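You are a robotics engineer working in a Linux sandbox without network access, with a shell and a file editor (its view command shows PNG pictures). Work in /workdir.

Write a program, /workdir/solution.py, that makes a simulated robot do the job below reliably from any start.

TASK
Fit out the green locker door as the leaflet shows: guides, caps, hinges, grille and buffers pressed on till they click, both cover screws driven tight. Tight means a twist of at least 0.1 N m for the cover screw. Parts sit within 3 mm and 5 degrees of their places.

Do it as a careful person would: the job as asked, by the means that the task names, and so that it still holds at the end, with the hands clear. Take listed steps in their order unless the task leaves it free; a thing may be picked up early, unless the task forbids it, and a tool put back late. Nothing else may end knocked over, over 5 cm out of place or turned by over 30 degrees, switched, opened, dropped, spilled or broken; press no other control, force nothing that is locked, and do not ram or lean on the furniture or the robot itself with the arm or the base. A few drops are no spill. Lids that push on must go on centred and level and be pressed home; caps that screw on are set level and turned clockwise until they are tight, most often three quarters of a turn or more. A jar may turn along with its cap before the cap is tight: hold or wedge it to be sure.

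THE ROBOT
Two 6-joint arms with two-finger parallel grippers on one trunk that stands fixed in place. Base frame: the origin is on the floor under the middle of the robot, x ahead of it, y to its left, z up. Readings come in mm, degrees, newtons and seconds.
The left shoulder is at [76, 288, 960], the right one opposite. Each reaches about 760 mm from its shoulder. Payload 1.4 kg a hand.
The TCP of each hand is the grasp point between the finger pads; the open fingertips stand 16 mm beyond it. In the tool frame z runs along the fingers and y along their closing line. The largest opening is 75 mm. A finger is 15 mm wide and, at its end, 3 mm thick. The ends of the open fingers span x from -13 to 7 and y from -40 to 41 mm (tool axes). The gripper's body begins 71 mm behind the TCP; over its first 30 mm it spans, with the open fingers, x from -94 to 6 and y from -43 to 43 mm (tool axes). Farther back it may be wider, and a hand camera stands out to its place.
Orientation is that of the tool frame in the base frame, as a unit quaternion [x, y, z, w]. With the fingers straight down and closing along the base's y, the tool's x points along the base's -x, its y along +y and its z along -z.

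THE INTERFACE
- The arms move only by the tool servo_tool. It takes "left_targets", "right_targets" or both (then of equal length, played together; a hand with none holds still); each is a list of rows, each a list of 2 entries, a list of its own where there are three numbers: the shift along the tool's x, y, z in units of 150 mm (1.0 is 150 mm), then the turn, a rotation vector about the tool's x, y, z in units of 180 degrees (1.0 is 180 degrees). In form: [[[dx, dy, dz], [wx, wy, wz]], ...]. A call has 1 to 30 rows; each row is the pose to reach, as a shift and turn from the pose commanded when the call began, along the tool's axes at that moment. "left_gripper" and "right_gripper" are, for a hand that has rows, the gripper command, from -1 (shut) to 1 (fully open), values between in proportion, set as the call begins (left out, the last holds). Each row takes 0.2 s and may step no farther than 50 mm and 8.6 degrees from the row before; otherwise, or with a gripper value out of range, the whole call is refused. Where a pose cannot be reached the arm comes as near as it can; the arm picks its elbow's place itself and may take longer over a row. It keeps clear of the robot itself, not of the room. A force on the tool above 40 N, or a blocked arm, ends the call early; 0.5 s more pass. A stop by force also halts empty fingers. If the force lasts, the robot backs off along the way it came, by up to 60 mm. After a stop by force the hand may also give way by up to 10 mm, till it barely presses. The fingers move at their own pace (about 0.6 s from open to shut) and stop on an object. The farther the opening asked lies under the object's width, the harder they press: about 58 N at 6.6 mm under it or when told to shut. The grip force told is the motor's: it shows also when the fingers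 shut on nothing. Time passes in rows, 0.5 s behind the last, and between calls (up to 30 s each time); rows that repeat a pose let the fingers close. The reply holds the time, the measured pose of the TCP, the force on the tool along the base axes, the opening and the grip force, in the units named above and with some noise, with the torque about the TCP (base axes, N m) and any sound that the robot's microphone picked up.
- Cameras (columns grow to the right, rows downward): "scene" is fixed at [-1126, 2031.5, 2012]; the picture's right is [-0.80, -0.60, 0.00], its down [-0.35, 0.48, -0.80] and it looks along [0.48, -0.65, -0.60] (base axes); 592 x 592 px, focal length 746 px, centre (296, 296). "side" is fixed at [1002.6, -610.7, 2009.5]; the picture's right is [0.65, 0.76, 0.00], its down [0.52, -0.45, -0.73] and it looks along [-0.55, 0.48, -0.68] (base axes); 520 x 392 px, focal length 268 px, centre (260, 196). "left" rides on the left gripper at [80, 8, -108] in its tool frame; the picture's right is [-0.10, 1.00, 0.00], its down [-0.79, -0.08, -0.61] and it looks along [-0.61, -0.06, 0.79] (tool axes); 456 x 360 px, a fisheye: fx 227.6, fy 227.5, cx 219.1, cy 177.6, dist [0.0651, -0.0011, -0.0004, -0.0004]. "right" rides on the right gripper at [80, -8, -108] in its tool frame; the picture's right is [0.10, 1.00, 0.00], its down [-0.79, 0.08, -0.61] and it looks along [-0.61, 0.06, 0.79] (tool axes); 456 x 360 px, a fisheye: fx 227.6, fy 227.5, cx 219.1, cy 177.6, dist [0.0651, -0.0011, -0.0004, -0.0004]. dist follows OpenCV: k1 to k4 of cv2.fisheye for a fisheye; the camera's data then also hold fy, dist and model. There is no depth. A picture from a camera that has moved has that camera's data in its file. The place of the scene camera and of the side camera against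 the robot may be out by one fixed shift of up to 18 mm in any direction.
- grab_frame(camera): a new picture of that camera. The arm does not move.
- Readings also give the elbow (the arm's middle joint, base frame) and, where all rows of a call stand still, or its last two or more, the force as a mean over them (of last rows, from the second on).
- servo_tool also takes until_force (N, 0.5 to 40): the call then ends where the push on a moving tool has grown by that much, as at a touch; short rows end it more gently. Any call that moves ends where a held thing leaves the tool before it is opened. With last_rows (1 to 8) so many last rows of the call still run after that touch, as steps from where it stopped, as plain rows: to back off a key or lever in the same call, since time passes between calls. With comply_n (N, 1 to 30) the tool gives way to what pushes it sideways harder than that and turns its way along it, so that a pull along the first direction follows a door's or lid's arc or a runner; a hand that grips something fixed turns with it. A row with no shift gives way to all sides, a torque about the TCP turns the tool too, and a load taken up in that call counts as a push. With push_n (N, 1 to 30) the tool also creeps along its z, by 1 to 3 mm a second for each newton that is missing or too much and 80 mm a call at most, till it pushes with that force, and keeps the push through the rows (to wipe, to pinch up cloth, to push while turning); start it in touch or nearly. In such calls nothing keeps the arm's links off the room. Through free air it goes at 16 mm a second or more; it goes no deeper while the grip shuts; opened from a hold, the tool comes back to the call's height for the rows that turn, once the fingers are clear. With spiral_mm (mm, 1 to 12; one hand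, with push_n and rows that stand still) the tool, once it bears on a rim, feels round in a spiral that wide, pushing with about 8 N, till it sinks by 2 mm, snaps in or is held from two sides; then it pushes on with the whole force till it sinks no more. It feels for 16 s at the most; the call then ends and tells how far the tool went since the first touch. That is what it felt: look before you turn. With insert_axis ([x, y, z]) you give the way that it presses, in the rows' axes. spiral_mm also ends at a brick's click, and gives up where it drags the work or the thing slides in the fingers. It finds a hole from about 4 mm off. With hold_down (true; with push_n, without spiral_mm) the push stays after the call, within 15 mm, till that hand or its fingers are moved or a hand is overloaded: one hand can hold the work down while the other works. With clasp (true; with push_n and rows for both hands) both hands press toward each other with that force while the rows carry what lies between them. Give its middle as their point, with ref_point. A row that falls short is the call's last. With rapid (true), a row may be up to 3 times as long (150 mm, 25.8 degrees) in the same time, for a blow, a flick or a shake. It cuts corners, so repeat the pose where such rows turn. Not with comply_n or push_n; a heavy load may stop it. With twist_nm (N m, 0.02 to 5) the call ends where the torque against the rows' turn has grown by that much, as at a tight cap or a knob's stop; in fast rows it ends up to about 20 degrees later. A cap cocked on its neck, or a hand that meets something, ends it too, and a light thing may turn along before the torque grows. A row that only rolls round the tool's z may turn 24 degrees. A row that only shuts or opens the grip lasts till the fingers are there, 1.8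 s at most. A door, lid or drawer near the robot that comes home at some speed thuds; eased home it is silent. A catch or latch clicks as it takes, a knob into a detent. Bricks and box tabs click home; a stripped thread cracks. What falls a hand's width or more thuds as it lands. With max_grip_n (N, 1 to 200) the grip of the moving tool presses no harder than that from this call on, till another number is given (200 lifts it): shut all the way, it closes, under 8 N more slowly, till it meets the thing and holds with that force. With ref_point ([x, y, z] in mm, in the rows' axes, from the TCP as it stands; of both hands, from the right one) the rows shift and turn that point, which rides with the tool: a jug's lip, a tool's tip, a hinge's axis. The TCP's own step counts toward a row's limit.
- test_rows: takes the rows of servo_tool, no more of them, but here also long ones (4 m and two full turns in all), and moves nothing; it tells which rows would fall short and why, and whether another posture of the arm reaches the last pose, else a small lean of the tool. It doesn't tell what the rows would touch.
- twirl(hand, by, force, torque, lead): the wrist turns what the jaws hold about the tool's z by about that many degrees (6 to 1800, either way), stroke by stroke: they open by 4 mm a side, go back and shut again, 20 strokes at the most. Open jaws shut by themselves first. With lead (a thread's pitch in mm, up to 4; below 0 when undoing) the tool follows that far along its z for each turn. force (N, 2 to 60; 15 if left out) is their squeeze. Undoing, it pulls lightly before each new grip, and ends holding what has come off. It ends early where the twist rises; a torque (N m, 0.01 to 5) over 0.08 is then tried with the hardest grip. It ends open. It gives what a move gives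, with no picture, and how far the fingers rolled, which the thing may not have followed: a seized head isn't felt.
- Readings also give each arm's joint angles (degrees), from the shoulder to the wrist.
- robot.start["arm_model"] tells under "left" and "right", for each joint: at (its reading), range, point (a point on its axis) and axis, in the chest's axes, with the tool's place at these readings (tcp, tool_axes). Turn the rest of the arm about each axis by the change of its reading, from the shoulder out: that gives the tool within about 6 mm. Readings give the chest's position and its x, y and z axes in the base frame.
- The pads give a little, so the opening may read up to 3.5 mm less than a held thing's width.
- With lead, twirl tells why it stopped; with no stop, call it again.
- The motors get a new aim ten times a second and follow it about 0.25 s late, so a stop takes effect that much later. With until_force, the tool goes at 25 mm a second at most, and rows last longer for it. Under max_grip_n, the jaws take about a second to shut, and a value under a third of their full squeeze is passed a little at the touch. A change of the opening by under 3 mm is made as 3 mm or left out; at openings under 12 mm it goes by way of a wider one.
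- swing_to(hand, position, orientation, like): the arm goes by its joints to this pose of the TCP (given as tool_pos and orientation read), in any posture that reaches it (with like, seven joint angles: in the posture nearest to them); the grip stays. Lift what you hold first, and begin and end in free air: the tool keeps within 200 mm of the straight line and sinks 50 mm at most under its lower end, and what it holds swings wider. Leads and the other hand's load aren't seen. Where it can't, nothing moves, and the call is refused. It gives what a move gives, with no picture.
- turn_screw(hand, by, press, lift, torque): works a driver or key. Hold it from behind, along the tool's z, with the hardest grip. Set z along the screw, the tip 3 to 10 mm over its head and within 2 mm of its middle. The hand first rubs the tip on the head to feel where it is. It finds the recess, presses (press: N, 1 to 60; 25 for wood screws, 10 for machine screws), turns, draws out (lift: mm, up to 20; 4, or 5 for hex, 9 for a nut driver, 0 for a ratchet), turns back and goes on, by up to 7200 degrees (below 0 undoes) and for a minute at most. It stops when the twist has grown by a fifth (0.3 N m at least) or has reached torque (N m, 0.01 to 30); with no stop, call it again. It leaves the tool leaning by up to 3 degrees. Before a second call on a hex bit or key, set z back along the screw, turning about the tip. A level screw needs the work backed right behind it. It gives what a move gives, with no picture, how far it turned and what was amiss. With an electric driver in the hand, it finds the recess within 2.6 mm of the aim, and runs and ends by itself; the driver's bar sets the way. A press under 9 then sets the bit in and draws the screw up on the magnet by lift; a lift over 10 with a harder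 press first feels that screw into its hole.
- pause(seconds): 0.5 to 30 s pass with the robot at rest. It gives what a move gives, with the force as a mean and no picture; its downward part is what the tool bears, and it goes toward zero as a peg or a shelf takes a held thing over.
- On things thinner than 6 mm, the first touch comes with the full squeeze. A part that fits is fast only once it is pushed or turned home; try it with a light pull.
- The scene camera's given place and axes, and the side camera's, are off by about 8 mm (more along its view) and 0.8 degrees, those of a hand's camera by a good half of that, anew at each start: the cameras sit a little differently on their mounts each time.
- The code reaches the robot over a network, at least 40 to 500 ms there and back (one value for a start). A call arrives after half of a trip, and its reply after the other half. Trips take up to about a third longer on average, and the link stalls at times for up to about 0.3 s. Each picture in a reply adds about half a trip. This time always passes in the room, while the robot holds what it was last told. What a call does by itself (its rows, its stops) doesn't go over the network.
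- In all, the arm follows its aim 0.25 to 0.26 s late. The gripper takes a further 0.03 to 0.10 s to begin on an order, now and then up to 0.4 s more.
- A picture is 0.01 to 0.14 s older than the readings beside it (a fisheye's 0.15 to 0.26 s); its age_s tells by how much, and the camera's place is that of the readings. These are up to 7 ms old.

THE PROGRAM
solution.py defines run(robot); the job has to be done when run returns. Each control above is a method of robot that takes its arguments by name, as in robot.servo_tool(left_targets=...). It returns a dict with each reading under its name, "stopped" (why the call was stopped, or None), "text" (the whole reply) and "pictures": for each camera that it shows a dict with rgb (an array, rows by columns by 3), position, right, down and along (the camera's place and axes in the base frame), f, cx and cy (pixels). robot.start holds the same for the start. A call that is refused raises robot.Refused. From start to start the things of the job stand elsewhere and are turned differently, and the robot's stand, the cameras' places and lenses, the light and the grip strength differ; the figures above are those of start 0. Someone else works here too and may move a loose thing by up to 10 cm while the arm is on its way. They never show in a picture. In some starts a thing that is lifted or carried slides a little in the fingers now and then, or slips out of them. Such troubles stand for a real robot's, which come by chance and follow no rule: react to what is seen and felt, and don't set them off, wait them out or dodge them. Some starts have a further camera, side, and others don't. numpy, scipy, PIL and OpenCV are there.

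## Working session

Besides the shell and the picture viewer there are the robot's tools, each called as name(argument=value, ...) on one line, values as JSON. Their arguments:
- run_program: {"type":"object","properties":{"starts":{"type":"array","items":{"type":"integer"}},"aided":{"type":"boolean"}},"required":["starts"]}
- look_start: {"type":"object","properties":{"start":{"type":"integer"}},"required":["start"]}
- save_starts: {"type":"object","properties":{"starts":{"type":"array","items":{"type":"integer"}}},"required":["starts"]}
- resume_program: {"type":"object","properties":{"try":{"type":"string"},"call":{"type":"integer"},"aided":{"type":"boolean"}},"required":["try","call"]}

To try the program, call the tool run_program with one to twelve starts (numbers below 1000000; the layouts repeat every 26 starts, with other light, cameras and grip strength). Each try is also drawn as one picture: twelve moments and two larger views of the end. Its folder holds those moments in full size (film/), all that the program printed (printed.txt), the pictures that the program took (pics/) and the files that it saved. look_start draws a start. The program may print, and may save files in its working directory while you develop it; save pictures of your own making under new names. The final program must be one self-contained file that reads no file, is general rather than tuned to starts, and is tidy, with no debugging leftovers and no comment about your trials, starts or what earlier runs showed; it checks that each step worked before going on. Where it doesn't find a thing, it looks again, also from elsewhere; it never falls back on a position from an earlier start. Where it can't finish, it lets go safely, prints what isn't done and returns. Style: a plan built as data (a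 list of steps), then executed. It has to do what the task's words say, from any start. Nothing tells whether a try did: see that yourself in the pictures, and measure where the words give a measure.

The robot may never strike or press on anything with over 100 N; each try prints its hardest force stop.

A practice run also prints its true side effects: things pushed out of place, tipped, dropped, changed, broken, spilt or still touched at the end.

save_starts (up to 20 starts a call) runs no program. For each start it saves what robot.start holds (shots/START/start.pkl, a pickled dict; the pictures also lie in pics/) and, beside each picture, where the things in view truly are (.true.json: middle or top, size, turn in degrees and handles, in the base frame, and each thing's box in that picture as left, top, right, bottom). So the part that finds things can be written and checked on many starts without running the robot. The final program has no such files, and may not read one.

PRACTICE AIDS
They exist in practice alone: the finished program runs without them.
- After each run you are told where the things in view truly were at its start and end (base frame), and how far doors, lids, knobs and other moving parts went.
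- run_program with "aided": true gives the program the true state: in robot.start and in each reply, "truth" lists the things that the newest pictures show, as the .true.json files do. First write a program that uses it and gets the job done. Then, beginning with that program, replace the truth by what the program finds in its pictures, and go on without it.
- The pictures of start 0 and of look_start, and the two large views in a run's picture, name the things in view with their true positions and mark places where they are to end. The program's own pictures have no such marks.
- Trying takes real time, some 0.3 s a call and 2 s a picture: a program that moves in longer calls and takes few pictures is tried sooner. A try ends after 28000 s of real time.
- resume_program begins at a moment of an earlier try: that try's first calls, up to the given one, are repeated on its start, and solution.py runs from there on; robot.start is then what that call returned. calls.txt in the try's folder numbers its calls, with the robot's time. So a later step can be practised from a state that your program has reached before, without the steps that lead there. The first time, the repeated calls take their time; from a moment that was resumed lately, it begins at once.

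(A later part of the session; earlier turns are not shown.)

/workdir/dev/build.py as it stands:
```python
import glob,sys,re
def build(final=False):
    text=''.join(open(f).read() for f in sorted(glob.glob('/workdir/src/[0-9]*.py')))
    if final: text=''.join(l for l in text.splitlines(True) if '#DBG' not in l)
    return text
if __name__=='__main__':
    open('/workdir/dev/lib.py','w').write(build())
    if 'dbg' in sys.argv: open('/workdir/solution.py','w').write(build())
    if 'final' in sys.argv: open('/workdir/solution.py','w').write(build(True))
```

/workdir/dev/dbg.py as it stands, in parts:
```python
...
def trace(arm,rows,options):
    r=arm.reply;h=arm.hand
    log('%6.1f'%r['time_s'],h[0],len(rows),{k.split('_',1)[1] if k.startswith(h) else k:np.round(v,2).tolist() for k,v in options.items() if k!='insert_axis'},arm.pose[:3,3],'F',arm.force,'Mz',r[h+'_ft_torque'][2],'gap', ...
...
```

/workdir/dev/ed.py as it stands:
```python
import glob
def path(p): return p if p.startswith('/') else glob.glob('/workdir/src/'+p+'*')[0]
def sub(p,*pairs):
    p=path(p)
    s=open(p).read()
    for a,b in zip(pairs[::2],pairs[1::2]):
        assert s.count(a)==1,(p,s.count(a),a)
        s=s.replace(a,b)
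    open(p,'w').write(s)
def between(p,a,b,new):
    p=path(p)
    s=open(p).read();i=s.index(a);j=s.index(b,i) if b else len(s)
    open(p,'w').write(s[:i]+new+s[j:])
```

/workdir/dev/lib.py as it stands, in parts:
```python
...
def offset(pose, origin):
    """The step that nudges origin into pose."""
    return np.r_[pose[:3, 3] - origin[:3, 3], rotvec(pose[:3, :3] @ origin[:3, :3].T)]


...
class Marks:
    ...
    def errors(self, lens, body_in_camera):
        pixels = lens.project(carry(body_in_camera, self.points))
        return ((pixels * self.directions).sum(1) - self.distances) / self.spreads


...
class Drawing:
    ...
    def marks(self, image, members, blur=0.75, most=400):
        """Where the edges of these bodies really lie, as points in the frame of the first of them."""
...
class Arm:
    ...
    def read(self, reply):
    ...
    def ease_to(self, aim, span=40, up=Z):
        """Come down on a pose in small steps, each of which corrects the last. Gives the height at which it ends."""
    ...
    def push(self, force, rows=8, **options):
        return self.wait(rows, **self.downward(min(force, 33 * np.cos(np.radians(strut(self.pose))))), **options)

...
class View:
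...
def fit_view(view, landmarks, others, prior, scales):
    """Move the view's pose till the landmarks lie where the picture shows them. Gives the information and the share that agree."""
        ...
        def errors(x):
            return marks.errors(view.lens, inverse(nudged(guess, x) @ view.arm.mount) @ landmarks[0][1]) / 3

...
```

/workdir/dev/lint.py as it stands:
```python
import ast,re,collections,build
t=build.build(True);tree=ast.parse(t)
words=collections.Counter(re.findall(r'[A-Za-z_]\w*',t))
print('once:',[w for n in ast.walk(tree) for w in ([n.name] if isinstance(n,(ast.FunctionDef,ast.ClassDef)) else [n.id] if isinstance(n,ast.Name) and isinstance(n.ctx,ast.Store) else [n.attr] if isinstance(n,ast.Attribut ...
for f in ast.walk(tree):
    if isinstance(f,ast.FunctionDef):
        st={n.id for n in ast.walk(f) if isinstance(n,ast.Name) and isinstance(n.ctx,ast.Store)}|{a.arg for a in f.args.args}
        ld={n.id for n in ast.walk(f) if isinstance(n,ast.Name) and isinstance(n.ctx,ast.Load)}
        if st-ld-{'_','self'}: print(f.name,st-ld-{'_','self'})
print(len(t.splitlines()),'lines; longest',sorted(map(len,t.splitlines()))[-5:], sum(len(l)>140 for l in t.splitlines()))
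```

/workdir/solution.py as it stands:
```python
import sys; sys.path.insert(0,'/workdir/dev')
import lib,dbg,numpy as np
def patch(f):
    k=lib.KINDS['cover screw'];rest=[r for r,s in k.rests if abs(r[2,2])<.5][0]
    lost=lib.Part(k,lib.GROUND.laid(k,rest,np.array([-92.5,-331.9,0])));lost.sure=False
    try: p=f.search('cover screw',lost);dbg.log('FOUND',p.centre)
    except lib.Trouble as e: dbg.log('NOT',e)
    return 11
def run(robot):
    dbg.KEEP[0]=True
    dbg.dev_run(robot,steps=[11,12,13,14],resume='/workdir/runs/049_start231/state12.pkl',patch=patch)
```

```bash
cd /workdir; grep -B22 "did not meet" runs/050_start231/trace.txt | sed 's/  */ /g' | cut -c1-150; sed -n '/^# 13/,/^# 14/p' runs/050_start231/trace.txt | grep -E "stroke|eased" | sed 's/  */ /g' | head -40
```

```text
2547.1 r 1 {} [-54.7 65.2 55.2] F [2.1 1.8 1. ] Mz 0.01 gap 22.1 0.1 
 eased [ 0.3 0.4 -0.4 -0.5 0.1 0.3] 
2548.7 r 3 {'gripper': -1.0} [-54.1 65.4 56.2] F [-12.1 -6.7 -0.8] Mz 0.03 gap 9.3 50.7 
2553.4 r 16 {'twist_nm': 0.17} [-61.5 70.6 54.2] F [-10.6 -8.5 0.8] Mz 0.24 gap 9.0 50.6 
2555.0 r 3 {'gripper': -0.41} [-62.7 68.8 54. ] F [5.1 3.7 3.2] Mz 0.11 gap 21.8 0.1 
 stroke 2250.0 0 [-4.7 -0.4 -1.6 -0.2 0.9 0. ]
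2559.6 r 19 {} [-54. 64.8 58.3] F [-10.3 -4.5 0.4] Mz -0.08 gap 22.1 0.0 
2560.6 r 1 {} [-55.6 64.1 58.7] F [-0.1 1.2 1.8] Mz -0.06 gap 22.1 0.0 
2561.6 r 1 {} [-56.2 64.1 56.8] F [-2.2 -2.2 2.3] Mz -0.03 gap 22.1 0.0 
2562.5 r 1 {} [-55. 64.7 54.2] F [-9.6 -4.9 0.5] Mz -0.06 gap 22.1 0.1 
 eased [-0. -0. -1.4 -0.3 0.3 0.1] 
2564.5 r 3 {'gripper': -1.0} [-54.6 65.4 53.5] F [8.9 5.2 4. ] Mz -0.11 gap 9.3 50.1 
2566.7 r 17 {'twist_nm': 0.17} [-56.8 62.2 54.7] F [-11.8 -6.3 -3.5] Mz -0.16 gap 9.0 50.5 stopped in row 5 (right hand): the torque grew by the amoun
2568.3 r 3 {'gripper': -0.41} [-56.5 62.4 55.2] F [-4.7 -2.2 -1.3] Mz -0.07 gap 21.8 0.1 
 stroke 2280.0 1 [-0.3 -2.5 -0.4 -0.5 -0.1 3.4]
2570.7 r 8 {} [-53.9 66.7 60.4] F [-12.5 -5.3 -0.6] Mz -0.06 gap 21.8 0.1 
2571.7 r 1 {} [-53.3 66.1 60.2] F [0.8 0.9 1.3] Mz -0.02 gap 21.8 0.1 
2572.7 r 1 {} [-57.2 64.1 55. ] F [12.3 5.7 1.4] Mz 0.0 gap 21.8 0.1 
2573.7 r 1 {} [-55.5 64.7 56.1] F [-11. -4.6 -0.2] Mz 0.07 gap 21.8 0.0 
 eased [-0.5 -0.1 0.5 0.3 -0. 1.1] 
2575.3 r 3 {'gripper': -1.0} [-53.7 63.8 57.4] F [-8.1 -4.3 1.2] Mz 0.01 gap 0.0 39.2 
2576.9 r 3 {'gripper': -0.41} [-52.8 64.5 58.2] F [-12.6 -6.9 -0.4] Mz 0.05 gap 22.1 0.0 
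 MISHAP the fingers did not meet what they were shut on
--
2585.8 r 1 {} [-59.3 63. 57.2] F [12.5 6.5 -2.3] Mz 0.03 gap 22.1 0.2 
2586.8 r 1 {} [-52. 66.5 65.2] F [4.2 2.2 0.2] Mz 0.02 gap 22.1 0.0 
2587.7 r 1 {} [-55.8 64.3 59.7] F [ 8.8 4.8 -0.4] Mz 0.08 gap 22.1 0.1 
2588.7 r 1 {} [-54.2 65.2 61.3] F [-8.7 -5.2 -0.5] Mz 0.05 gap 22.1 0.0 
2589.6 r 1 {} [-57.7 63.1 54.5] F [10.9 5.4 0.5] Mz 0.06 gap 22.1 0.1 
2590.6 r 1 {} [-51.3 66.9 58.5] F [-12.6 -6.5 -0.2] Mz 0.06 gap 22.1 0.1 
2591.6 r 1 {} [-53.9 65.1 54.8] F [11.2 6.5 2.4] Mz -0.01 gap 22.1 0.1 
2592.6 r 1 {} [-54.2 65.5 56.3] F [-8.6 -4. -0.5] Mz 0.05 gap 22.1 0.1 
2593.6 r 1 {} [-56.8 63.8 54.5] F [12.5 6. 1.5] Mz 0.03 gap 22.1 0.0 
 eased [-1.8 -1. -1.1 -0.2 0.4 -0.1] 
2595.1 r 3 {'gripper': -1.0} [-55.3 64. 54.4] F [11.9 7.5 0.4] Mz 0.04 gap 9.3 51.1 
2596.9 r 16 {'twist_nm': 0.17} [-57.4 62.8 54. ] F [-10.9 -5.7 -0.8] Mz -0.22 gap 9.0 50.7 stopped in row 4 (right hand): the torque grew by the amoun
2598.5 r 3 {'gripper': -0.41} [-55.3 63.8 57.5] F [-10.5 -5.9 0.1] Mz -0.06 gap 22.1 0.0 
 stroke 30 1 [ 0.5 -1. 1.9 -0.5 -0.6 -1.2]
2600.4 r 6 {} [-55.2 66.1 57.9] F [-12.5 -7.4 -0.2] Mz -0.08 gap 22.1 0.1 
 look [-0.1 -1. 0.1 0. 0. 0.1] ok 0.74
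2602.0 r 1 {} [-57.6 63.7 54.9] F [11.1 6.3 2.9] Mz -0.04 gap 22.1 0.0 
2603.1 r 1 {} [-53.3 66. 57.1] F [-11.8 -6.2 0.4] Mz -0.02 gap 22.1 0.1 
2604.1 r 1 {} [-54.6 65.4 55. ] F [-10.2 -4.6 0.2] Mz 0.05 gap 22.1 0.0 
 eased [ 0.4 0.6 -0.6 0.8 -0.2 1. ] 
2605.9 r 3 {'gripper': -1.0} [-53.8 66.7 58. ] F [-13.1 -6.5 0.1] Mz 0.06 gap 0.0 36.9 
2607.4 r 3 {'gripper': -0.41} [-56.6 65.4 55.4] F [10. 4.7 2.1] Mz 0.04 gap 22.1 0.0 
 MISHAP the fingers did not meet what they were shut on
 eased [0. 0.1 0.4 0.4 0.1 0.4] 
 stroke 112.5 0 [-1.5 0.4 -2.1 -0.4 0.2 -0.1]
 eased [ 0.1 0.1 -1.5 0.2 -0.2 0.3] 
 stroke 225.0 0 [ 0.5 0.1 0.6 -0.2 0.4 -0.1]
 eased [ 0.9 0.2 -1.5 -0. -0. 0.2] 
 stroke 337.5 0 [-1. 1.8 -1.9 0.5 0.3 -0.1]
 eased [ 1.5 0.8 2.2 -0.2 -0.5 0.1] 
 stroke 450.0 0 [-2.8 0.1 -2.5 0.1 0.4 0. ]
 eased [-0.5 0.3 -1.2 -0.5 0. 0.3] 
 stroke 562.5 0 [-4.1 1.7 -1. -0.1 0.7 0.3]
 eased [ 0.1 -0. -0.1 -0. 0. 0.1] 
 stroke 675.0 0 [-2. 1.2 -0.1 0.6 0.3 -0. ]
 eased [-0.3 0. 0.6 -0.7 0.3 0.2] 
 stroke 787.5 0 [-2.3 0.9 -0.9 -0.1 0.4 -0.1]
 eased [-0.3 -0.2 -0.6 0. -0. 0.1] 
 stroke 900.0 0 [-2.7 1.4 -1.5 0.9 0.5 -0.1]
 eased [ 0.2 -0. -1.3 -0.8 -0.1 0.4] 
 stroke 1012.5 0 [-1.5 0.8 -2.3 0.2 0.8 -0.1]
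 eased [ 2.4 1.6 1.8 0. -0.6 0.4] 
 stroke 1125.0 0 [-0.2 1.4 -1.7 0. -0. -0. ]
 eased [ 0.3 0.7 -0.7 -0.5 0.3 0.1] 
 stroke 1237.5 0 [-1.5 0.5 1.7 0.2 0.4 -0. ]
 eased [-0.2 -0.2 -1.5 -0.1 -0.3 0.1] 
 stroke 1350.0 0 [-0.8 0.7 0.3 0.4 -0. -0.1]
 eased [-2.1 -1.5 -1.5 -0.8 0.8 0.2] 
 stroke 1462.5 0 [-2. 0.8 1.3 0.4 0.6 -0.2]
 eased [ 1.1 1.3 1.1 -0.1 -0.6 0.3] 
 stroke 1575.0 0 [-0.5 1.7 -2.3 0.1 -0.3 -0. ]
 eased [-0.2 0. -1.1 -0.4 0.5 0.4] 
 stroke 1687.5 0 [-2.6 -0. -1.5 0. 0.8 0.2]
 eased [-0.6 -0.5 -0.2 -0.3 -0.2 0.1] 
 stroke 1800.0 0 [-1.9 0.1 -0.2 0.2 0.8 -0.1]
 eased [ 0. -0.2 -0.7 -0.2 -0.2 0.3] 
 stroke 1912.5 0 [-1.2 -0.2 -2.5 -0.4 0.3 -0. ]
 eased [-0.6 -0.5 0.1 -0. 0.3 0.2] 
 stroke 2025.0 0 [-0.8 -0.3 -0.9 -0.1 0.4 -0.2]
 eased [-0.7 -0.3 -0.2 -0. 0.1 0.2] 
 stroke 2137.5 0 [-2.3 1.1 -0.9 0.5 0.1 -0.3]
 eased [ 0.3 0.4 -0.4 -0.5 0.1 0.3] 
 stroke 2250.0 0 [-4.7 -0.4 -1.6 -0.2 0.9 0. ]
```

```bash
cd /workdir/dev; cat > osc.py <<'EOF'
import re,glob,sys,numpy as np
for d in sorted(glob.glob('/workdir/runs/04[789]_*')+glob.glob('/workdir/runs/05*')):
    step='';run=[];out={}
    try: L=open(d+'/trace.txt').read().split('\n')
    except: continue
    for l in L:
        if l.startswith('# '): step=' '.join(l.split()[1:2])
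        m=re.match(r' *([\d.]+) ([lr]) (\d+) (\{.*?\}) \[(.*?)\] F \[(.*?)\]',l)
        if not m: continue
        t=float(m[1]);p=np.array(m[5].split(),float);F=np.array(m[6].split(),float)
        if m[3]=='1' and m[4]=='{}': run.append((t,m[2],p,F))
        else:
            if len(run)>=4:
                P=np.array([r[2] for r in run]);dz=np.diff(P[:,2]);n=np.sum(dz>1.5)
                if n>=1: out.setdefault(step+run[0][1],[]).append(round(dz.max(),1))
                dt=np.median(np.diff([r[0] for r in run]))
            run=[]
    print(d[-12:],'dt %.2f'%dt,{k:(len(v),float(max(v))) for k,v in out.items()})
EOF
python osc.py; sed -n '/^# 13/,/^# 14/p' ../runs/050_start231/trace.txt | sed 's/  */ /g' | cut -c1-110 | sed -n 1,50p
```

```text
047_start113 dt 0.80 {'0r': (3, 6.7), '1l': (1, 2.1), '8l': (1, 5.1), '15r': (1, 4.2), '19l': (1, 2.1), '21r': (1, 2.2)}
047_start119 dt 1.20 {'1l': (1, 2.4), '2l': (2, 2.8), '4l': (1, 3.6), '8l': (1, 7.8), '12r': (1, 2.5), '13r': (3, 3.2), '15r': (1, 3.1), '16l': (1, 2.8), '19r': (1, 1.7), '22r': (1, 2.6)}
047_start124 dt 0.90 {'0r': (2, 4.2), '1l': (1, 2.3), '2l': (1, 3.3), '3l': (2, 4.6), '4l': (1, 1.8), '6r': (1, 2.2), '7l': (1, 2.0), '8l': (1, 1.7), '13l': (1, 2.8), '14r': (7, 4.1), '15r': (1, 1.7), '16l': (1, 2.3), '17r': (1, 5.8), '18l': (1, 1.9), '19l': (1, 6.7), '20r': (1, 6.3), '21l': (1, 1.6)}
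047_start126 dt 1.00 {'1l': (1, 1.9), '1r': (1, 4.1), '6l': (1, 2.8), '8l': (1, 5.6), '13r': (1, 1.8), '15r': (1, 4.9), '16r': (1, 3.2), '17r': (1, 6.4), '18r': (1, 5.5), '19r': (1, 4.2), '20r': (3, 5.4)}
047_start131 dt 1.00 {'0r': (2, 5.5), '4l': (1, 2.1), '6l': (1, 2.6), '6r': (1, 3.4), '8l': (1, 2.1), '9l': (1, 1.9), '11r': (2, 3.3), '13l': (2, 4.3), '14r': (3, 2.9), '15r': (2, 3.1), '16l': (2, 6.2), '17r': (1, 4.5), '18l': (1, 3.3), '19r': (1, 1.8), '20r': (1, 2.3), '21r': (1, 2.5)}
047_start137 dt 0.80 {'6r': (1, 1.6), '8l': (1, 1.7), '12l': (4, 4.1), '13l': (2, 2.5), '14r': (3, 1.9), '15l': (1, 3.7), '16l': (1, 3.1), '17r': (1, 5.5), '19l': (2, 3.0), '21l': (1, 3.5)}
047_start138 dt 0.80 {'4l': (2, 3.0), '5l': (2, 6.2), '6l': (1, 3.5), '7l': (2, 2.8), '8l': (1, 3.2), '13l': (11, 6.4), '14r': (3, 2.4), '15r': (3, 4.4), '16r': (1, 1.8), '18r': (1, 2.0)}
048_start182 dt 1.00 {'0r': (2, 13.2), '1r': (1, 2.5), '2l': (2, 3.5), '3l': (1, 3.7), '3r': (1, 1.8), '4r': (1, 6.2), '10r': (1, 1.8), '16r': (3, 7.8), '18r': (1, 2.2), '19l': (1, 3.7), '21r': (1, 3.0)}
048_start184 dt 0.80 {'3r': (1, 2.2), '4r': (1, 4.1), '8l': (2, 3.7), '15r': (1, 3.6), '16r': (1, 5.1)}
048_start187 dt 1.00 {'3l': (1, 2.0), '7l': (1, 1.5), '15r': (1, 5.0), '16r': (1, 2.9), '18r': (1, 1.7)}
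048_start189 dt 0.80 {'0r': (1, 2.3), '1l': (1, 2.6), '2l': (1, 1.9), '6l': (1, 1.9), '6r': (1, 2.7), '15l': (3, 5.1), '16r': (2, 2.9)}
048_start191 dt 0.90 {'0r': (1, 8.2), '3l': (2, 2.3), '6l': (1, 1.9), '15r': (1, 3.2), '16l': (1, 3.5), '19r': (1, 2.5), '21r': (1, 2.4)}
048_start195 dt 1.00 {'1l': (1, 1.6), '2l': (1, 2.7), '3l': (2, 2.4), '4l': (1, 2.5), '4r': (1, 2.5), '7l': (1, 3.7), '8r': (1, 2.1), '15r': (1, 7.0)}
048_start199 dt 1.10 {'4l': (1, 2.1), '16l': (1, 3.2), '19l': (1, 2.3)}
049_start208 dt 0.90 {'0r': (2, 8.2), '1r': (1, 3.1), '3l': (1, 3.7), '8l': (1, 6.3), '11r': (2, 2.2), '13r': (5, 3.8), '15r': (1, 5.9), '16r': (1, 2.0), '17r': (1, 3.0), '19l': (1, 2.0), '20r': (1, 4.2)}
049_start211 dt 1.00 {'0r': (1, 7.4), '3l': (1, 2.6), '4l': (1, 2.1), '6r': (1, 3.4), '7l': (1, 5.4), '8l': (1, 6.8), '13l': (6, 4.7), '14r': (1, 1.6), '15r': (1, 1.7), '17r': (2, 5.4), '18r': (1, 4.5), '20r': (1, 4.1)}
049_start214 dt 0.80 {'3r': (1, 3.8), '4l': (1, 3.7), '8l': (1, 7.3), '13r': (2, 3.4), '15r': (1, 4.5), '16r': (1, 2.7), '17r': (1, 4.3), '18r': (1, 3.4), '19r': (1, 3.0), '20r': (2, 2.1), '21l': (1, 2.1), '22r': (1, 3.7)}
049_start218 dt 0.95 {'7l': (1, 3.9), '13r': (2, 2.3), '14r': (1, 1.6), '15r': (1, 3.4), '16r': (1, 3.2), '17r': (1, 2.2), '20r': (1, 2.3)}
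049_start229 dt 0.80 {'1r': (1, 1.9), '7r': (1, 2.3), '8l': (1, 2.2), '11r': (2, 2.4), '14r': (1, 2.6), '15r': (2, 2.5), '16r': (1, 2.7), '17r': (1, 3.0), '20r': (1, 1.8), '22r': (2, 5.7)}
049_start231 dt 1.00 {'0r': (2, 4.3), '1l': (1, 3.8), '3l': (1, 3.3), '6l': (1, 2.7), '7l': (1, 1.6), '8l': (1, 3.3), '8r': (2, 2.9), '10r': (1, 3.9), '11r': (1, 2.9), '12r': (1, 1.6), '13r': (2, 6.6), '14r': (5, 4.2), '15r': (2, 5.5), '16r': (1, 7.3), '17r': (2, 7.8), '18r': (2, 2.9), '20r': (6, 5.9), '22r': (1, 1.6)}
049_start233 dt 1.00 {'1l': (1, 5.2), '4l': (1, 2.7), '12l': (1, 1.8), '15r': (1, 2.4), '16r': (1, 1.9), '17r': (1, 2.5), '21l': (1, 1.7)}
050_start231 dt 1.00 {'12r': (1, 2.6), '13r': (14, 8.0), '14r': (4, 3.9)}
# 13 drive cover screw call 1110 real 887 cpu 48 ['267756', '221000']
 way 3 0
2207.1 r 24 {'gripper': -0.41} [-60.7 40.3 101.2] F [-9.7 -5.1 -1. ] Mz -0.08 gap 22.4 0.1 
2210.3 r 12 {'gripper': -0.41} [-57.3 63.8 70.1] F [ 9.8 5.1 -0.7] Mz -0.1 gap 22.4 0.1 
 look [-2.7 -3. -1.1 -0. 0.3 0.1] ok 0.74
 heads -1/-0.27/0.05 0/0.30/-0.08 3/0.72/0.23 6/1.03/0.50
 pic 12 call 1113
2212.1 r 1 {} [-57. 62.8 70.9] F [-0.6 0.5 2.2] Mz -0.04 gap 22.4 0.1 
2213.1 r 1 {} [-56. 63.8 66. ] F [-10.8 -6. 0.3] Mz -0.06 gap 22.4 0.2 
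2214.0 r 1 {} [-53.9 65.3 64.7] F [-12.3 -6.7 -0.2] Mz 0.0 gap 22.4 0.1 
2215.0 r 1 {} [-58.8 63.1 57. ] F [12.5 5.8 -1.2] Mz 0.01 gap 22.4 0.1 
2216.0 r 1 {} [-54.4 65.5 61.6] F [ 3. 0.6 -1.6] Mz 0.04 gap 22.4 0.1 
2216.9 r 1 {} [-55.4 64.9 58.7] F [13.3 7.4 -1.1] Mz 0.07 gap 22.4 0.2 
2217.9 r 1 {} [-54.7 65. 58.8] F [ 5.1 3.1 -2.6] Mz 0.06 gap 22.4 0.0 
2218.9 r 1 {} [-55.4 64.8 55.8] F [12. 5.8 -0.9] Mz 0.04 gap 22.4 0.1 
2220.1 r 1 {} [-55. 64.8 56. ] F [-2.3 -1.8 -2.2] Mz 0.03 gap 22.4 0.0 
 eased [0. 0.1 0.4 0.4 0.1 0.4] 
2221.6 r 3 {'gripper': -1.0} [-53.6 65.5 58.5] F [-8.1 -3.5 -0.9] Mz 0.04 gap 9.6 51.0 
2225.6 r 16 {'twist_nm': 0.17} [-58.1 70.9 55.3] F [-10.2 -8.6 1.4] Mz 0.08 gap 9.6 50.8 
2227.2 r 3 {'gripper': -0.41} [-59.5 69.7 53.5] F [4. 3. 1.] Mz 0.04 gap 21.4 0.0 
 stroke 112.5 0 [-1.5 0.4 -2.1 -0.4 0.2 -0.1]
2231.8 r 19 {} [-52.6 66.7 60.6] F [-12.6 -5.3 -0.7] Mz -0.07 gap 21.4 0.1 
 look [-1.5 -2.7 0.3 0. 0.1 0.1] ok 0.74
2233.3 r 1 {} [-55.2 63.7 59.2] F [-2.8 -0.4 1.9] Mz -0.03 gap 21.4 0.0 
2234.3 r 1 {} [-56.1 63.5 57.9] F [-7.3 -4. 0.5] Mz -0.04 gap 21.4 0.0 
2235.2 r 1 {} [-52.7 66. 57.4] F [-5.6 -2.3 0.9] Mz -0.06 gap 21.4 0.1 
2236.2 r 1 {} [-54.9 64.8 54.1] F [10.8 4.9 2.2] Mz -0.06 gap 21.4 0.1 
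 eased [ 0.1 0.1 -1.5 0.2 -0.2 0.3] 
2237.7 r 3 {'gripper': -1.0} [-55. 65.6 55.5] F [-12.2 -7. -0.1] Mz 0.03 gap 9.6 50.8 
2241.7 r 16 {'twist_nm': 0.17} [-58.1 70.8 53.5] F [-11. -8.7 -0.5] Mz 0.12 gap 9.6 51.0 
2243.1 r 3 {'gripper': -0.41} [-57.5 69.4 56.2] F [-10.5 -8.4 -0.2] Mz 0.06 gap 21.4 0.1 
 stroke 225.0 0 [ 0.5 0.1 0.6 -0.2 0.4 -0.1]
2247.7 r 19 {} [-55.5 65.1 56.9] F [-12.3 -5.7 -0.4] Mz -0.08 gap 21.4 0.2 
2248.7 r 1 {} [-56.2 64.7 56.1] F [-0.1 0.1 3.1] Mz -0.05 gap 21.4 0.0 
2249.6 r 1 {} [-53.5 65.4 54.2] F [-12.2 -6.5 -0.2] Mz -0.06 gap 21.4 0.0 
2250.6 r 1 {} [-54.2 64.9 53.6] F [1.7 2. 0.4] Mz -0.07 gap 21.4 0.5 
2251.5 r 1 {} [-54.1 64.9 54.1] F [9. 5.3 0.6] Mz -0.06 gap 21.4 0.6 
 eased [ 0.9 0.2 -1.5 -0. -0. 0.2] 
2253.1 r 3 {'gripper': -1.0} [-54. 65. 54.1] F [10.8 5.7 0.8] Mz -0.04 gap 9.3 50.3 
2259.3 r 17 {'twist_nm': 0.17} [-59.7 70.8 53.5] F [-8.8 -7.8 -0.1] Mz 0.12 gap 9.3 51.0 
2261.3 r 3 {'gripper': -0.41} [-59.1 71.1 53.7] F [-0.7 0.5 0.2] Mz -0.04 gap 22.4 0.0 
 stroke 337.5 0 [-1. 1.8 -1.9 0.5 0.3 -0.1]
2265.9 r 19 {} [-57.8 60.8 60. ] F [-12.6 -5.5 -0.3] Mz -0.1 gap 22.4 0.0 
2266.9 r 1 {} [-56.1 63. 57.7] F [-11.7 -6.9 -0.3] Mz -0.05 gap 22.4 0.1 
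2267.9 r 1 {} [-57.8 62.7 55.2] F [-2.5 -1.4 -0.1] Mz -0.02 gap 22.4 0.0 
2268.9 r 1 {} [-52.9 66.1 57.3] F [-12.4 -6.7 0.7] Mz -0.06 gap 22.4 0.1 
2269.9 r 1 {} [-54.8 65. 53.7] F [10.6 5. 3.4] Mz -0.01 gap 22.4 0.1 
2270.9 r 1 {} [-55. 64.8 53.9] F [10.6 6.7 1.2] Mz -0.05 gap 22.4 0.1 
2272.0 r 1 {} [-53.5 65.6 57.8] F [-12.4 -6.4 0.5] Mz -0.02 gap 22.4 0.1 
 eased [ 1.5 0.8 2.2 -0.2 -0.5 0.1] 
```

```bash
cd /workdir/dev; cat > e62.py <<'EOF'
from ed import sub, between
sub('76', '''            if arm.ease_to(tools[0]) > 1:
                arm.push(1.5, 4)
''', '''            arm.ease_to(tools[0])
            arm.push(1.5, 4)
''')
sub('60', '''Gives the information and the share that agree."""''', '''Gives the information about it."""''')
sub('60', '''    return information, np.sum(np.abs(errors(step)) < 0.6) / (len(marks.spreads) + 10)
''', '''    return information
''')
sub('70', '''        information, agreement = fit_view(''', '''        information = fit_view(''')
sub('70', '''offset(view.pose, guess), "ok %.2f" % agreement)''', '''offset(view.pose, guess))''')
EOF
PYTHONPATH=. python e62.py; python build.py; python lint.py; cd ../src; grep -n -E '^.{133,}$' *.py | grep -v '#DBG' | wc -l;  grep -n -E '^.{136,}$' *.py | grep -v '#DBG'
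```

```text
once: []
2894 lines; longest [147, 152, 153, 155, 159] 21
48
10_geometry.py:256:        spots = [np.clip((points[..., k] - self.low[k]) / self.cell + 0.5, 0, self.heights.shape[k] - 1).astype(np.int32) for k in (0, 1)]
20_models.py:79:                           [box(span(11.4), span(126.5), (-1, 5)), *[rod((0, 142 * s), 3.5, (-1, 5), "shade", sides=12) for s in BOTH]]),
20_models.py:82:    "push cap": Model(peg((0, 0), [(7.9, 0), (7.9, 15), (5, 18), (1.5, 19.3)], "rubber", [rod((0, 0), 3.4, (-1, 12), "black", sides=12)])),
25_kinds.py:19:    """A kind of part: its shape, its main paint, the turns that leave it as it was, where it can be pinched and how far it gives there.
25_kinds.py:50:            corners = np.array([(*side * np.hypot(x, y).round(2), z) for x, y, z in self.model.corners for side in sides]) - self.centre * Z
60_bench.py:46:        return self.rgb if scale == 1 else cv2.resize(self.rgb.astype(np.float32), None, fx=1 / scale, fy=1 / scale, interpolation=cv2.INTER_AREA)
64_finding.py:144:        """For each pixel, the sharp edge there that no known body explains, at twice its angle, and how the colour speaks for a paint."""
64_finding.py:156:        inside = np.tanh((likelihood(tones[mine], np.array([PAINTS[name] for name in drawing.paints])[label[mine]]) - known[mine]) / (2 * SURE))
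64_finding.py:182:            total += each.view.plan(np.dstack([~each.view.blind * np.float32(1)] + [each.odds(paint, height) for paint in paints]), level)
64_finding.py:215:    worth = np.array([SURE * each.view.plan(each.trust, grid[half:, half:][:2 * slide + 2, :2 * slide + 2]).mean() + 0.1 for each in evidence])
64_finding.py:220:        cast = eyes[..., :2] + (points[:, :2] - eyes[..., :2]) * (eyes[..., 2:] - level) / np.maximum(eyes[..., 2:] - points[:, 2:], 20)
64_finding.py:244:        poses = [pose for pose in poses if any(abs(pose[:3, axis] @ other[:3, axis]) > np.cos(np.radians(2 * step)) for _, other, _ in found[:6])]
64_finding.py:296:            some[:, :3, :3] = some[:, :3, :3] @ Rotation.from_rotvec(np.outer(random.normal(0, size, len(some)), Y), degrees=True).as_matrix()
64_finding.py:400:    edge = np.array([4 * Z + y * Y for y in range(-200, 201, 25)] + [4 * Z + up * slope + side * 210 * Y for side in BOTH for up in range(10, 130, 15)])
64_finding.py:408:            inside, outside = (map_coordinates(light, view.project(carry(poses, edge + side * inset * inward)).T[::-1], order=0, cval=np.nan) for side in BOTH)
66_routes.py:33:            costs.append(np.where(room > 0, pinch.cost + cost + 0.5 * (kind.model.distance(deeper).min(1) < 0) + 0.4 * foot_hidden, np.inf))
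66_routes.py:153:    return Holds(counted + rows[chosen] // len(kind.symmetry), hands * len(grips.poses) + picks[chosen], tools[chosen], costs[hands, chosen])
66_routes.py:190:        tipping = {tilt: np.where(steady / 2 > abs(tilt) * ROLL * (1 + (steady < 15)), (1.5 + 10 * abs(tilt)) / steady, np.inf) for tilt in range(-3, 4)}
66_routes.py:194:            self.to_go = np.min([direct] + [cheapest(stops.holds, stops.costs + costs[stops.places], self.size)[rolled(np.arange(self.size), tilt)]
66_routes.py:216:        return squared(each.tools[k]) @ inverse(self.grips.poses[hold % len(self.grips.poses)]), each.places[k] if each is self.ends else None
66_routes.py:280:            sinks = np.minimum(room.for_tips(tools, gaps - 8, gaps, reliefs=[room.exact if bias else room.close])[0] - 0.8, room.for_rest(tools, gaps) - 2)
66_routes.py:292:                cost = (angle_between(line, Y) / 25) ** 2 + (wedge / 1.3) ** 2 + 8 / np.sqrt(len(held)) + abs(leans[k, 1]) / 50 + abs(along) / 30
66_routes.py:294:                    found.append((cost + reaches[:, k].min() + room.wariness(tools[k]), arms[reaches[:, k].argmin()], squared(tools[k]), gaps[k]))
66_routes.py:323:    """Ways to make one of these shifts with the shut fingertips: cost, arm, tool's first pose, its stroke, and whether it wipes over the top."""
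66_routes.py:342:            rise = np.maximum(2 - np.min([room.for_rest(each, 0) for each in later], 0), 1 - room.for_tips(later[-1], 0, reliefs=[room.close])[0])
70_survey.py:206:            yield [view for side in (X, Y, -X, -Y) for view in self.look_at(spot + 85 * side, [], 80)], spot[:2] - 190, spot[:2] + 190, 0.85
74_handling.py:45:        twins = [] if part.seen_close else [refined(part.kind, pose, evidence, (2, 1, 1), False, 0.3) for pose in part.kind.twins(seen.pose)]
74_handling.py:120:            return judged(kind, fit_body(kind.model, pose, [view], lambda _: evidence.bodies, spread @ doubt @ spread.T, scales), [evidence])
74_handling.py:124:            swung = [nudged(guess, np.r_[0, 0, 0, swing * view.pose[:3, 1]], carry(guess, kind.pinches[0].centre)) for swing in (-36, -18, 18, 36)]
74_handling.py:141:            if arm.reach(tool)[1] > -0.5 and room.for_tips(tool, width, reliefs=[room.close])[0] > -2 and room.for_rest(tool, width) > -1:
76_fitting.py:66:                elif step.name in PRESS_POINTS and within(part.kind.apart(part.pose, step.seat), *(14, 20) if presses < 4 else (2.3, 3.5)):
76_fitting.py:104:            grips = sorted(grips + [grip for side in BOTH for grip in rough_grips(part, self.arms, routes.room, 2.7 * side)], key=first)
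76_fitting.py:194:            host.pose = fit_body(host.kind.model, host.pose, views, lambda _: others, np.array([0.2, 0.2, 0.02, 0.02, 0.02, 5]), scales)
76_fitting.py:212:        starts += [nudged(seat, np.r_[0, 0, 0, 3 * unit(np.cross(Z, eye - carry(seat, kind.centre)))], eye) for eye in carry(seat, kind.eyes)]
76_fitting.py:269:            costs += 0.4 * sum(tips < -3 for tips in room.for_tips(tools, opening, reliefs=[room.tight, room.exact.grown(3), room.loose]))
76_fitting.py:332:        screw = min((part for part in self.parts if part.seat is not None), key=lambda part: np.linalg.norm(part.seat[:3, 3] - step.seat[:3, 3]))
76_fitting.py:362:        heads = {height: judged(screw.kind, shifted(screw.seat, (height - THREAD) * Z), evidence) for height in range(0, THREAD + 1, 2)}
```

```bash
cd /workdir/src; grep -n -E '^.{133,135}$' *.py | grep -v '#DBG'; cat ../dev/ed.py; cat ../dev/lint.py; sed -n 1,30p 10_geometry.py; sed -n 225,261p 10_geometry.py; sed -n 40,116p 20_models.py
```

```text
20_models.py:83:    "buffer": Model(peg((0, 0), [(6.3, 0), (7, 0.8), (7, 19.2), (4.7, 22)], "red", [rod((0, 0), 3.4, (-1, 12), "black", sides=12)])),
25_kinds.py:88:    Kind("lock cover", "green", HALF_TURN, [((0, y, 25), X, 56, abs(y) / 80) for y in (0, 22, -22)] + [((22, 0, 16.5), Z, 33, 0.5)]),
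25_kinds.py:94:    Kind("stiffener", "steel", HALF_TURN, [((0, y, 13), X, 25.6, abs(y) / 80) for y in (0, 25, -25)] + [((11, 0, 7.85), Z, 15.7, 0.5)],
64_finding.py:145:        down, across = np.gradient(cv2.GaussianBlur(self.tones[..., 2], (0, 0), 1.1) - cv2.GaussianBlur(self.tones[..., 2], (0, 0), 3))
64_finding.py:162:        return inside @ trust[mine] - np.maximum(around - 0.2, 0) @ trust[ring], trust[mine].sum(), depth * min(pits.sum(), 40) ** 0.5
64_finding.py:270:            pixels = each.view.lens.project(carry((inverse(each.view.camera) @ poses).astype(np.float32), points)).astype(np.float32)
64_finding.py:281:        poses[:, :3, :3] = Rotation.from_rotvec(random.normal(0, turns, (len(poses), 3)), degrees=True).as_matrix() @ poses[:, :3, :3]
66_routes.py:347:                     + 3 * (np.maximum(rise, 0) / np.ptp(points[:, 2])) ** 2 + np.clip((start - rise) / 2, 0, 1) + (start - rise) / 12
70_survey.py:228:            part = min((part for part in gone if part.kind is found.kind), key=lambda part: np.linalg.norm(part.centre - found.centre))
74_handling.py:75:        arm.load = Load(part, inverse(grip @ frame(miss[:3, 3] * (1, 0, 1), rotvec(miss) * Y)), doubt, arm.gap + part.kind.give, hold)
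74_handling.py:135:        """This pose if the hand can bring its load there as it holds it now, or else for a screw one that leans a little, or None."""
import glob
def path(p): return p if p.startswith('/') else glob.glob('/workdir/src/'+p+'*')[0]
def sub(p,*pairs):
    p=path(p)
    s=open(p).read()
    for a,b in zip(pairs[::2],pairs[1::2]):
        assert s.count(a)==1,(p,s.count(a),a)
        s=s.replace(a,b)
    open(p,'w').write(s)
def between(p,a,b,new):
    p=path(p)
    s=open(p).read();i=s.index(a);j=s.index(b,i) if b else len(s)
    open(p,'w').write(s[:i]+new+s[j:])
import ast,re,collections,build
t=build.build(True);tree=ast.parse(t)
words=collections.Counter(re.findall(r'[A-Za-z_]\w*',t))
print('once:',[w for n in ast.walk(tree) for w in ([n.name] if isinstance(n,(ast.FunctionDef,ast.ClassDef)) else [n.id] if isinstance(n,ast.Name) and isinstance(n.ctx,ast.Store) else [n.attr] if isinstance(n,ast.Attribute) and isinstance(n.ctx,ast.Store) else [a.asname or a.name for a in n.names] if isinstance(n,(ast.Import,ast.ImportFrom)) else []) if words[w]==1])
for f in ast.walk(tree):
    if isinstance(f,ast.FunctionDef):
        st={n.id for n in ast.walk(f) if isinstance(n,ast.Name) and isinstance(n.ctx,ast.Store)}|{a.arg for a in f.args.args}
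        ld={n.id for n in ast.walk(f) if isinstance(n,ast.Name) and isinstance(n.ctx,ast.Load)}
        if st-ld-{'_','self'}: print(f.name,st-ld-{'_','self'})
print(len(t.splitlines()),'lines; longest',sorted(map(len,t.splitlines()))[-5:], sum(len(l)>140 for l in t.splitlines()))
import contextlib
import copy
import functools
import itertools
from dataclasses import dataclass
from typing import NamedTuple

import cv2
import numpy as np
from scipy.linalg import block_diag
from scipy.ndimage import map_coordinates
from scipy.sparse.csgraph import connected_components
from scipy.spatial import ConvexHull
from scipy.spatial.transform import Rotation

HANDS = ("left", "right")
SIDE = {"left": 1, "right": -1}
X, Y, Z = np.eye(3)


# ---------------------------------------------------------------- geometry

def first(items):
    return items[0]


def unit(v):
    v = np.asarray(v, float)
    return v / (np.linalg.norm(v, axis=-1, keepdims=True) + 1e-12)

class Relief:
    """The heights of some bodies, seen from above, over a level ground."""

    def __init__(self, bodies, low, high, ground, cell=1.0):
        self.low, self.cell = np.array(low, float), cell
        self.heights = np.full(np.ceil((high - self.low) / cell).astype(int) + 1, ground, np.float32)
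        for body in bodies:
            self.add(*body)

    def add(self, model, pose):
        for solid in model.solids:
            self.add_solid(solid, pose)

    def add_solid(self, solid, pose):
        spots = (carry(pose, solid.corners)[:, :2] - self.low) / self.cell
        (i0, j0), (i1, j1) = np.clip([spots.min(0), spots.max(0) + 2], 0, self.heights.shape).astype(int)
        xs, ys = self.low[0] + np.arange(i0, i1)[:, None] * self.cell, self.low[1] + np.arange(j0, j1) * self.cell
        top, bottom = np.full((2, i1 - i0, j1 - j0), [[[np.inf]], [[-np.inf]]])
        for normal, reach in zip(solid.normals @ pose[:3, :3].T, solid.reach):
            level = (reach + normal @ pose[:3, 3] - normal[0] * xs - normal[1] * ys) / (normal[2] or 1e-9)
            top, bottom = (np.minimum(top, level), bottom) if normal[2] >= 0 else (top, np.maximum(bottom, level))
        area = self.heights[i0:i1, j0:j1]
        np.maximum(area, np.where(top > bottom, top, -np.inf), out=area)

    def grown(self, margin):
        """The same with everything wider by a margin."""
        other, size = copy.copy(self), 2 * round(margin / self.cell) + 1
        other.heights = cv2.dilate(self.heights, cv2.getStructuringElement(cv2.MORPH_ELLIPSE, (size, size)))
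        return other

    def at(self, points):
        spots = [np.clip((points[..., k] - self.low[k]) / self.cell + 0.5, 0, self.heights.shape[k] - 1).astype(np.int32) for k in (0, 1)]
        return self.heights[spots[0], spots[1]]

    def clearance(self, points):
        """How far each set of points could sink."""
        return (points[..., 2] - self.at(points)).min(-1)
            box((86, 114), (171 * s, 180 * s), (0, 7.5), "brown"),
            box((5 + 55 * s - 4.3, 5 + 55 * s + 4.3), (334, 406), (0, 12), "brown"),
            rod((-148.3, -246.5 + 25 * s), 7.7, (0, 11), "brown", [rod((-148.3, -246.5 + 25 * s), 3.2, (1, 30), sides=12)])]


DOOR = Model(box(span(109.8), span(169.6), (0, FLOOR), "green"), collar(76, 0, 20.4, 42.4),
             box((63.6, 88.4), span(33.8), (1, FLOOR + 0.3), "black"), *door_side(1), *door_side(-1))
BOARD = Model(box((-199.7, 140), span(428.5), (TABLE, 0), "wood"), *board_side(1), *board_side(-1),
              box((-82, -48), (208, 242), (0, 6.5), "brown", [rod((-65, 225), 8.5, (0.2, 30))]),
              box((-196, -182), (326, 422), (0, 0.3), "paper"))
TABLE_TOP = Model(box((-235, 330), span(640), (TABLE - 30, TABLE), "table"))

SHAPES = {
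    "lock case": Model(box(span(25), span(50), (0, 10), "steel", bevel=3.5, holes=[
        dot((15, 40), 3, 10), dot((-15, -40), 3, 10), rod((0, 0), 8, (-1, 11), "shade"),
        rod((0, 22), 8.2, (-1, 11), "shade"), box(span(4.6), (22, 40.8), (-1, 11), "shade"),
        box(span(20), (-34, -18), (4.2, 11))])),
    "barrel": Model(rod((0, 0), 7.6, (0, 25.4), "brass"), box(span(4), (0, 18.5), (0, 25.4), "brass"),
                    rod((0, 0), 5.5, (20, 25.7), "steel"), box(span(0.5), span(4), (20, 25.9), "black")),
    "follower": Model(rod((0, 0), 7.5, (0, 10.5), "brass"), box(span(21), span(7), (10.5, 13.5), "brass", bevel=5),
                      box(span(4), span(4), (13.5, 27.5), "slate"),
                      *[stud((15 * s, 0), 2.5, 24.5, "brass", 13.5) for s in BOTH]),
    "dead bolt": Model(box(span(19), span(7), (0, 8.8), "slate"), box((-14.7, -1.4), span(5.8), (8.8, 23.5), "slate")),
    "rod guide": Model(Solid([(a * (13 - c), b * (7.8 - c), z) for a in BOTH for b in BOTH
                              for c, z in ((1.2, 0), (0, 1.2), (0, 25.6))],
                             "white", [box(span(5.6), span(20), (14.6, 40))])),
    "latch rod": Model(rod((0, 0), 7.2, (0, 4), "steel", [rod((0, 0), 2.9, (-1, 6), "shade", sides=12)]),
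                       Solid([(s * x, y, z) for s in BOTH for x, y in ((5, 4), (5, 171), (2, 177.6)) for z in (0, 4)],
                             "steel")),
    "lock cover": Model(box(span(28), span(76.5), (0, 33), "green", [
        box(span(26), span(90), (-1, 27)), *[rod((0, 68 * s), 3.7, (20, 40), "shade", sides=12) for s in BOTH]])),
    "cover screw": Model(peg((0, 0), [(2, 0), (3, 1), (3, 14)], "steel", sides=12),
                         peg((0, 0), [(5.5, 14), (5.5, 17), (4.5, 18)], "steel")),
    "grille": Model(box(span(17.8), span(39.8), (0, 16.2), "cream", bevel=1.5, holes=[
        box((x - 1.35, x + 1.35), span(33.3), (1, 30), "black") for x in (-10.2, -3.4, 3.4, 10.2)])),
    "hinge": Model(box((-10.5, 16), span(26), (0, 2.5), "steel", [dot((0, 16 * s), 3, 2.5) for s in BOTH], bevel=2),
                   box((13.3, 16), span(26), (0, 19.5), "steel"), rod((19.5, 14.5), 6.3, span(26), "steel", axis=1),
                   rod((19.5, 14.5), 3, span(29), "slate", axis=1, sides=12)),
    "stiffener": Model(box(span(20), span(154), (0, 1.8), "steel",
                           [box(span(11.4), span(126.5), (-1, 5)), *[rod((0, 142 * s), 3.5, (-1, 5), "shade", sides=12) for s in BOTH]]),
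                       box(span(12.8), span(126.5), (1.8, 15.7), "steel",
                           [box(span(11.4), span(200), (-1, 14.3), "shade")])),
    "push cap": Model(peg((0, 0), [(7.9, 0), (7.9, 15), (5, 18), (1.5, 19.3)], "rubber", [rod((0, 0), 3.4, (-1, 12), "black", sides=12)])),
    "buffer": Model(peg((0, 0), [(6.3, 0), (7, 0.8), (7, 19.2), (4.7, 22)], "red", [rod((0, 0), 3.4, (-1, 12), "black", sides=12)])),
    "screwdriver": Model(peg((0, 0), [(10, -83), (13.5, -78), (13.5, -14), (9, -8)], "amber", axis=0),
                         peg((0, 0), [(9, -8), (12.5, 0), (12.5, 11), (8, 16)], "amber", axis=0),
                         rod((0, 0), 3, (16, 84), "steel", axis=0, sides=12)),
    "leaflet": Model(Solid([(x, 210 * s, z) for s in BOTH for x, z in ((0, 4), (145, 265), (148, 264), (3, 4))], "print"),
                     box((0, 193), span(210), (0, 4), "print")),
}

TIP = 14.7
FINGER_SECTIONS = [(TIP, -5.5, 0.0, 2.4, 2.4), (-11.2, -29.3, 0.6, 6.9, 4.0), (-29.5, -46.5, 1.8, 14.3, 6.0),
                   (-52.5, -60.0, 3.2, 23.6, 20.0), (-61.8, -60.0, 3.2, 23.6, 23.6)]


def finger(s, rack):
    """A finger at no opening, from its sections (z, back, inside, outside at the front and at the back)."""
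    cuts = [[(x, s * y, z) for x, y in ((6.3, inner), (6.3, outer), (back, inner), (back, rear))]
            for z, back, inner, outer, rear in FINGER_SECTIONS]
    solids = [Solid(a + b, "hand") for a, b in itertools.pairwise(cuts)]
    if rack:
        solids += [box((-60, 6.3), (3.2 * s, 23.5 * s), (-67.9, -61.8), "hand"),
                   box((-14, 6.3), (-34.9 * s, 5 * s), (-67.9, -63.2), "hand")]
    return Model(*solids)


def palm(s):
    return Model(box((-88, -4), (-38 * s, 45 * s), (-80, -68.5), "hand"), box((-80, 5), span(25), (-80, -77), "hand"),
                 rod((-44, 0), 27, (-150, -80), "hand"))


GRIPPERS = {hand: (palm(side), finger(1, side == 1), finger(-1, side == -1)) for hand, side in SIDE.items()}


def gripper_bodies(hand, pose, gap):
    return [(model, pose @ frame((0, s * gap / 2, 0))) for model, s in zip(GRIPPERS[hand], (0, 1, -1))]
```

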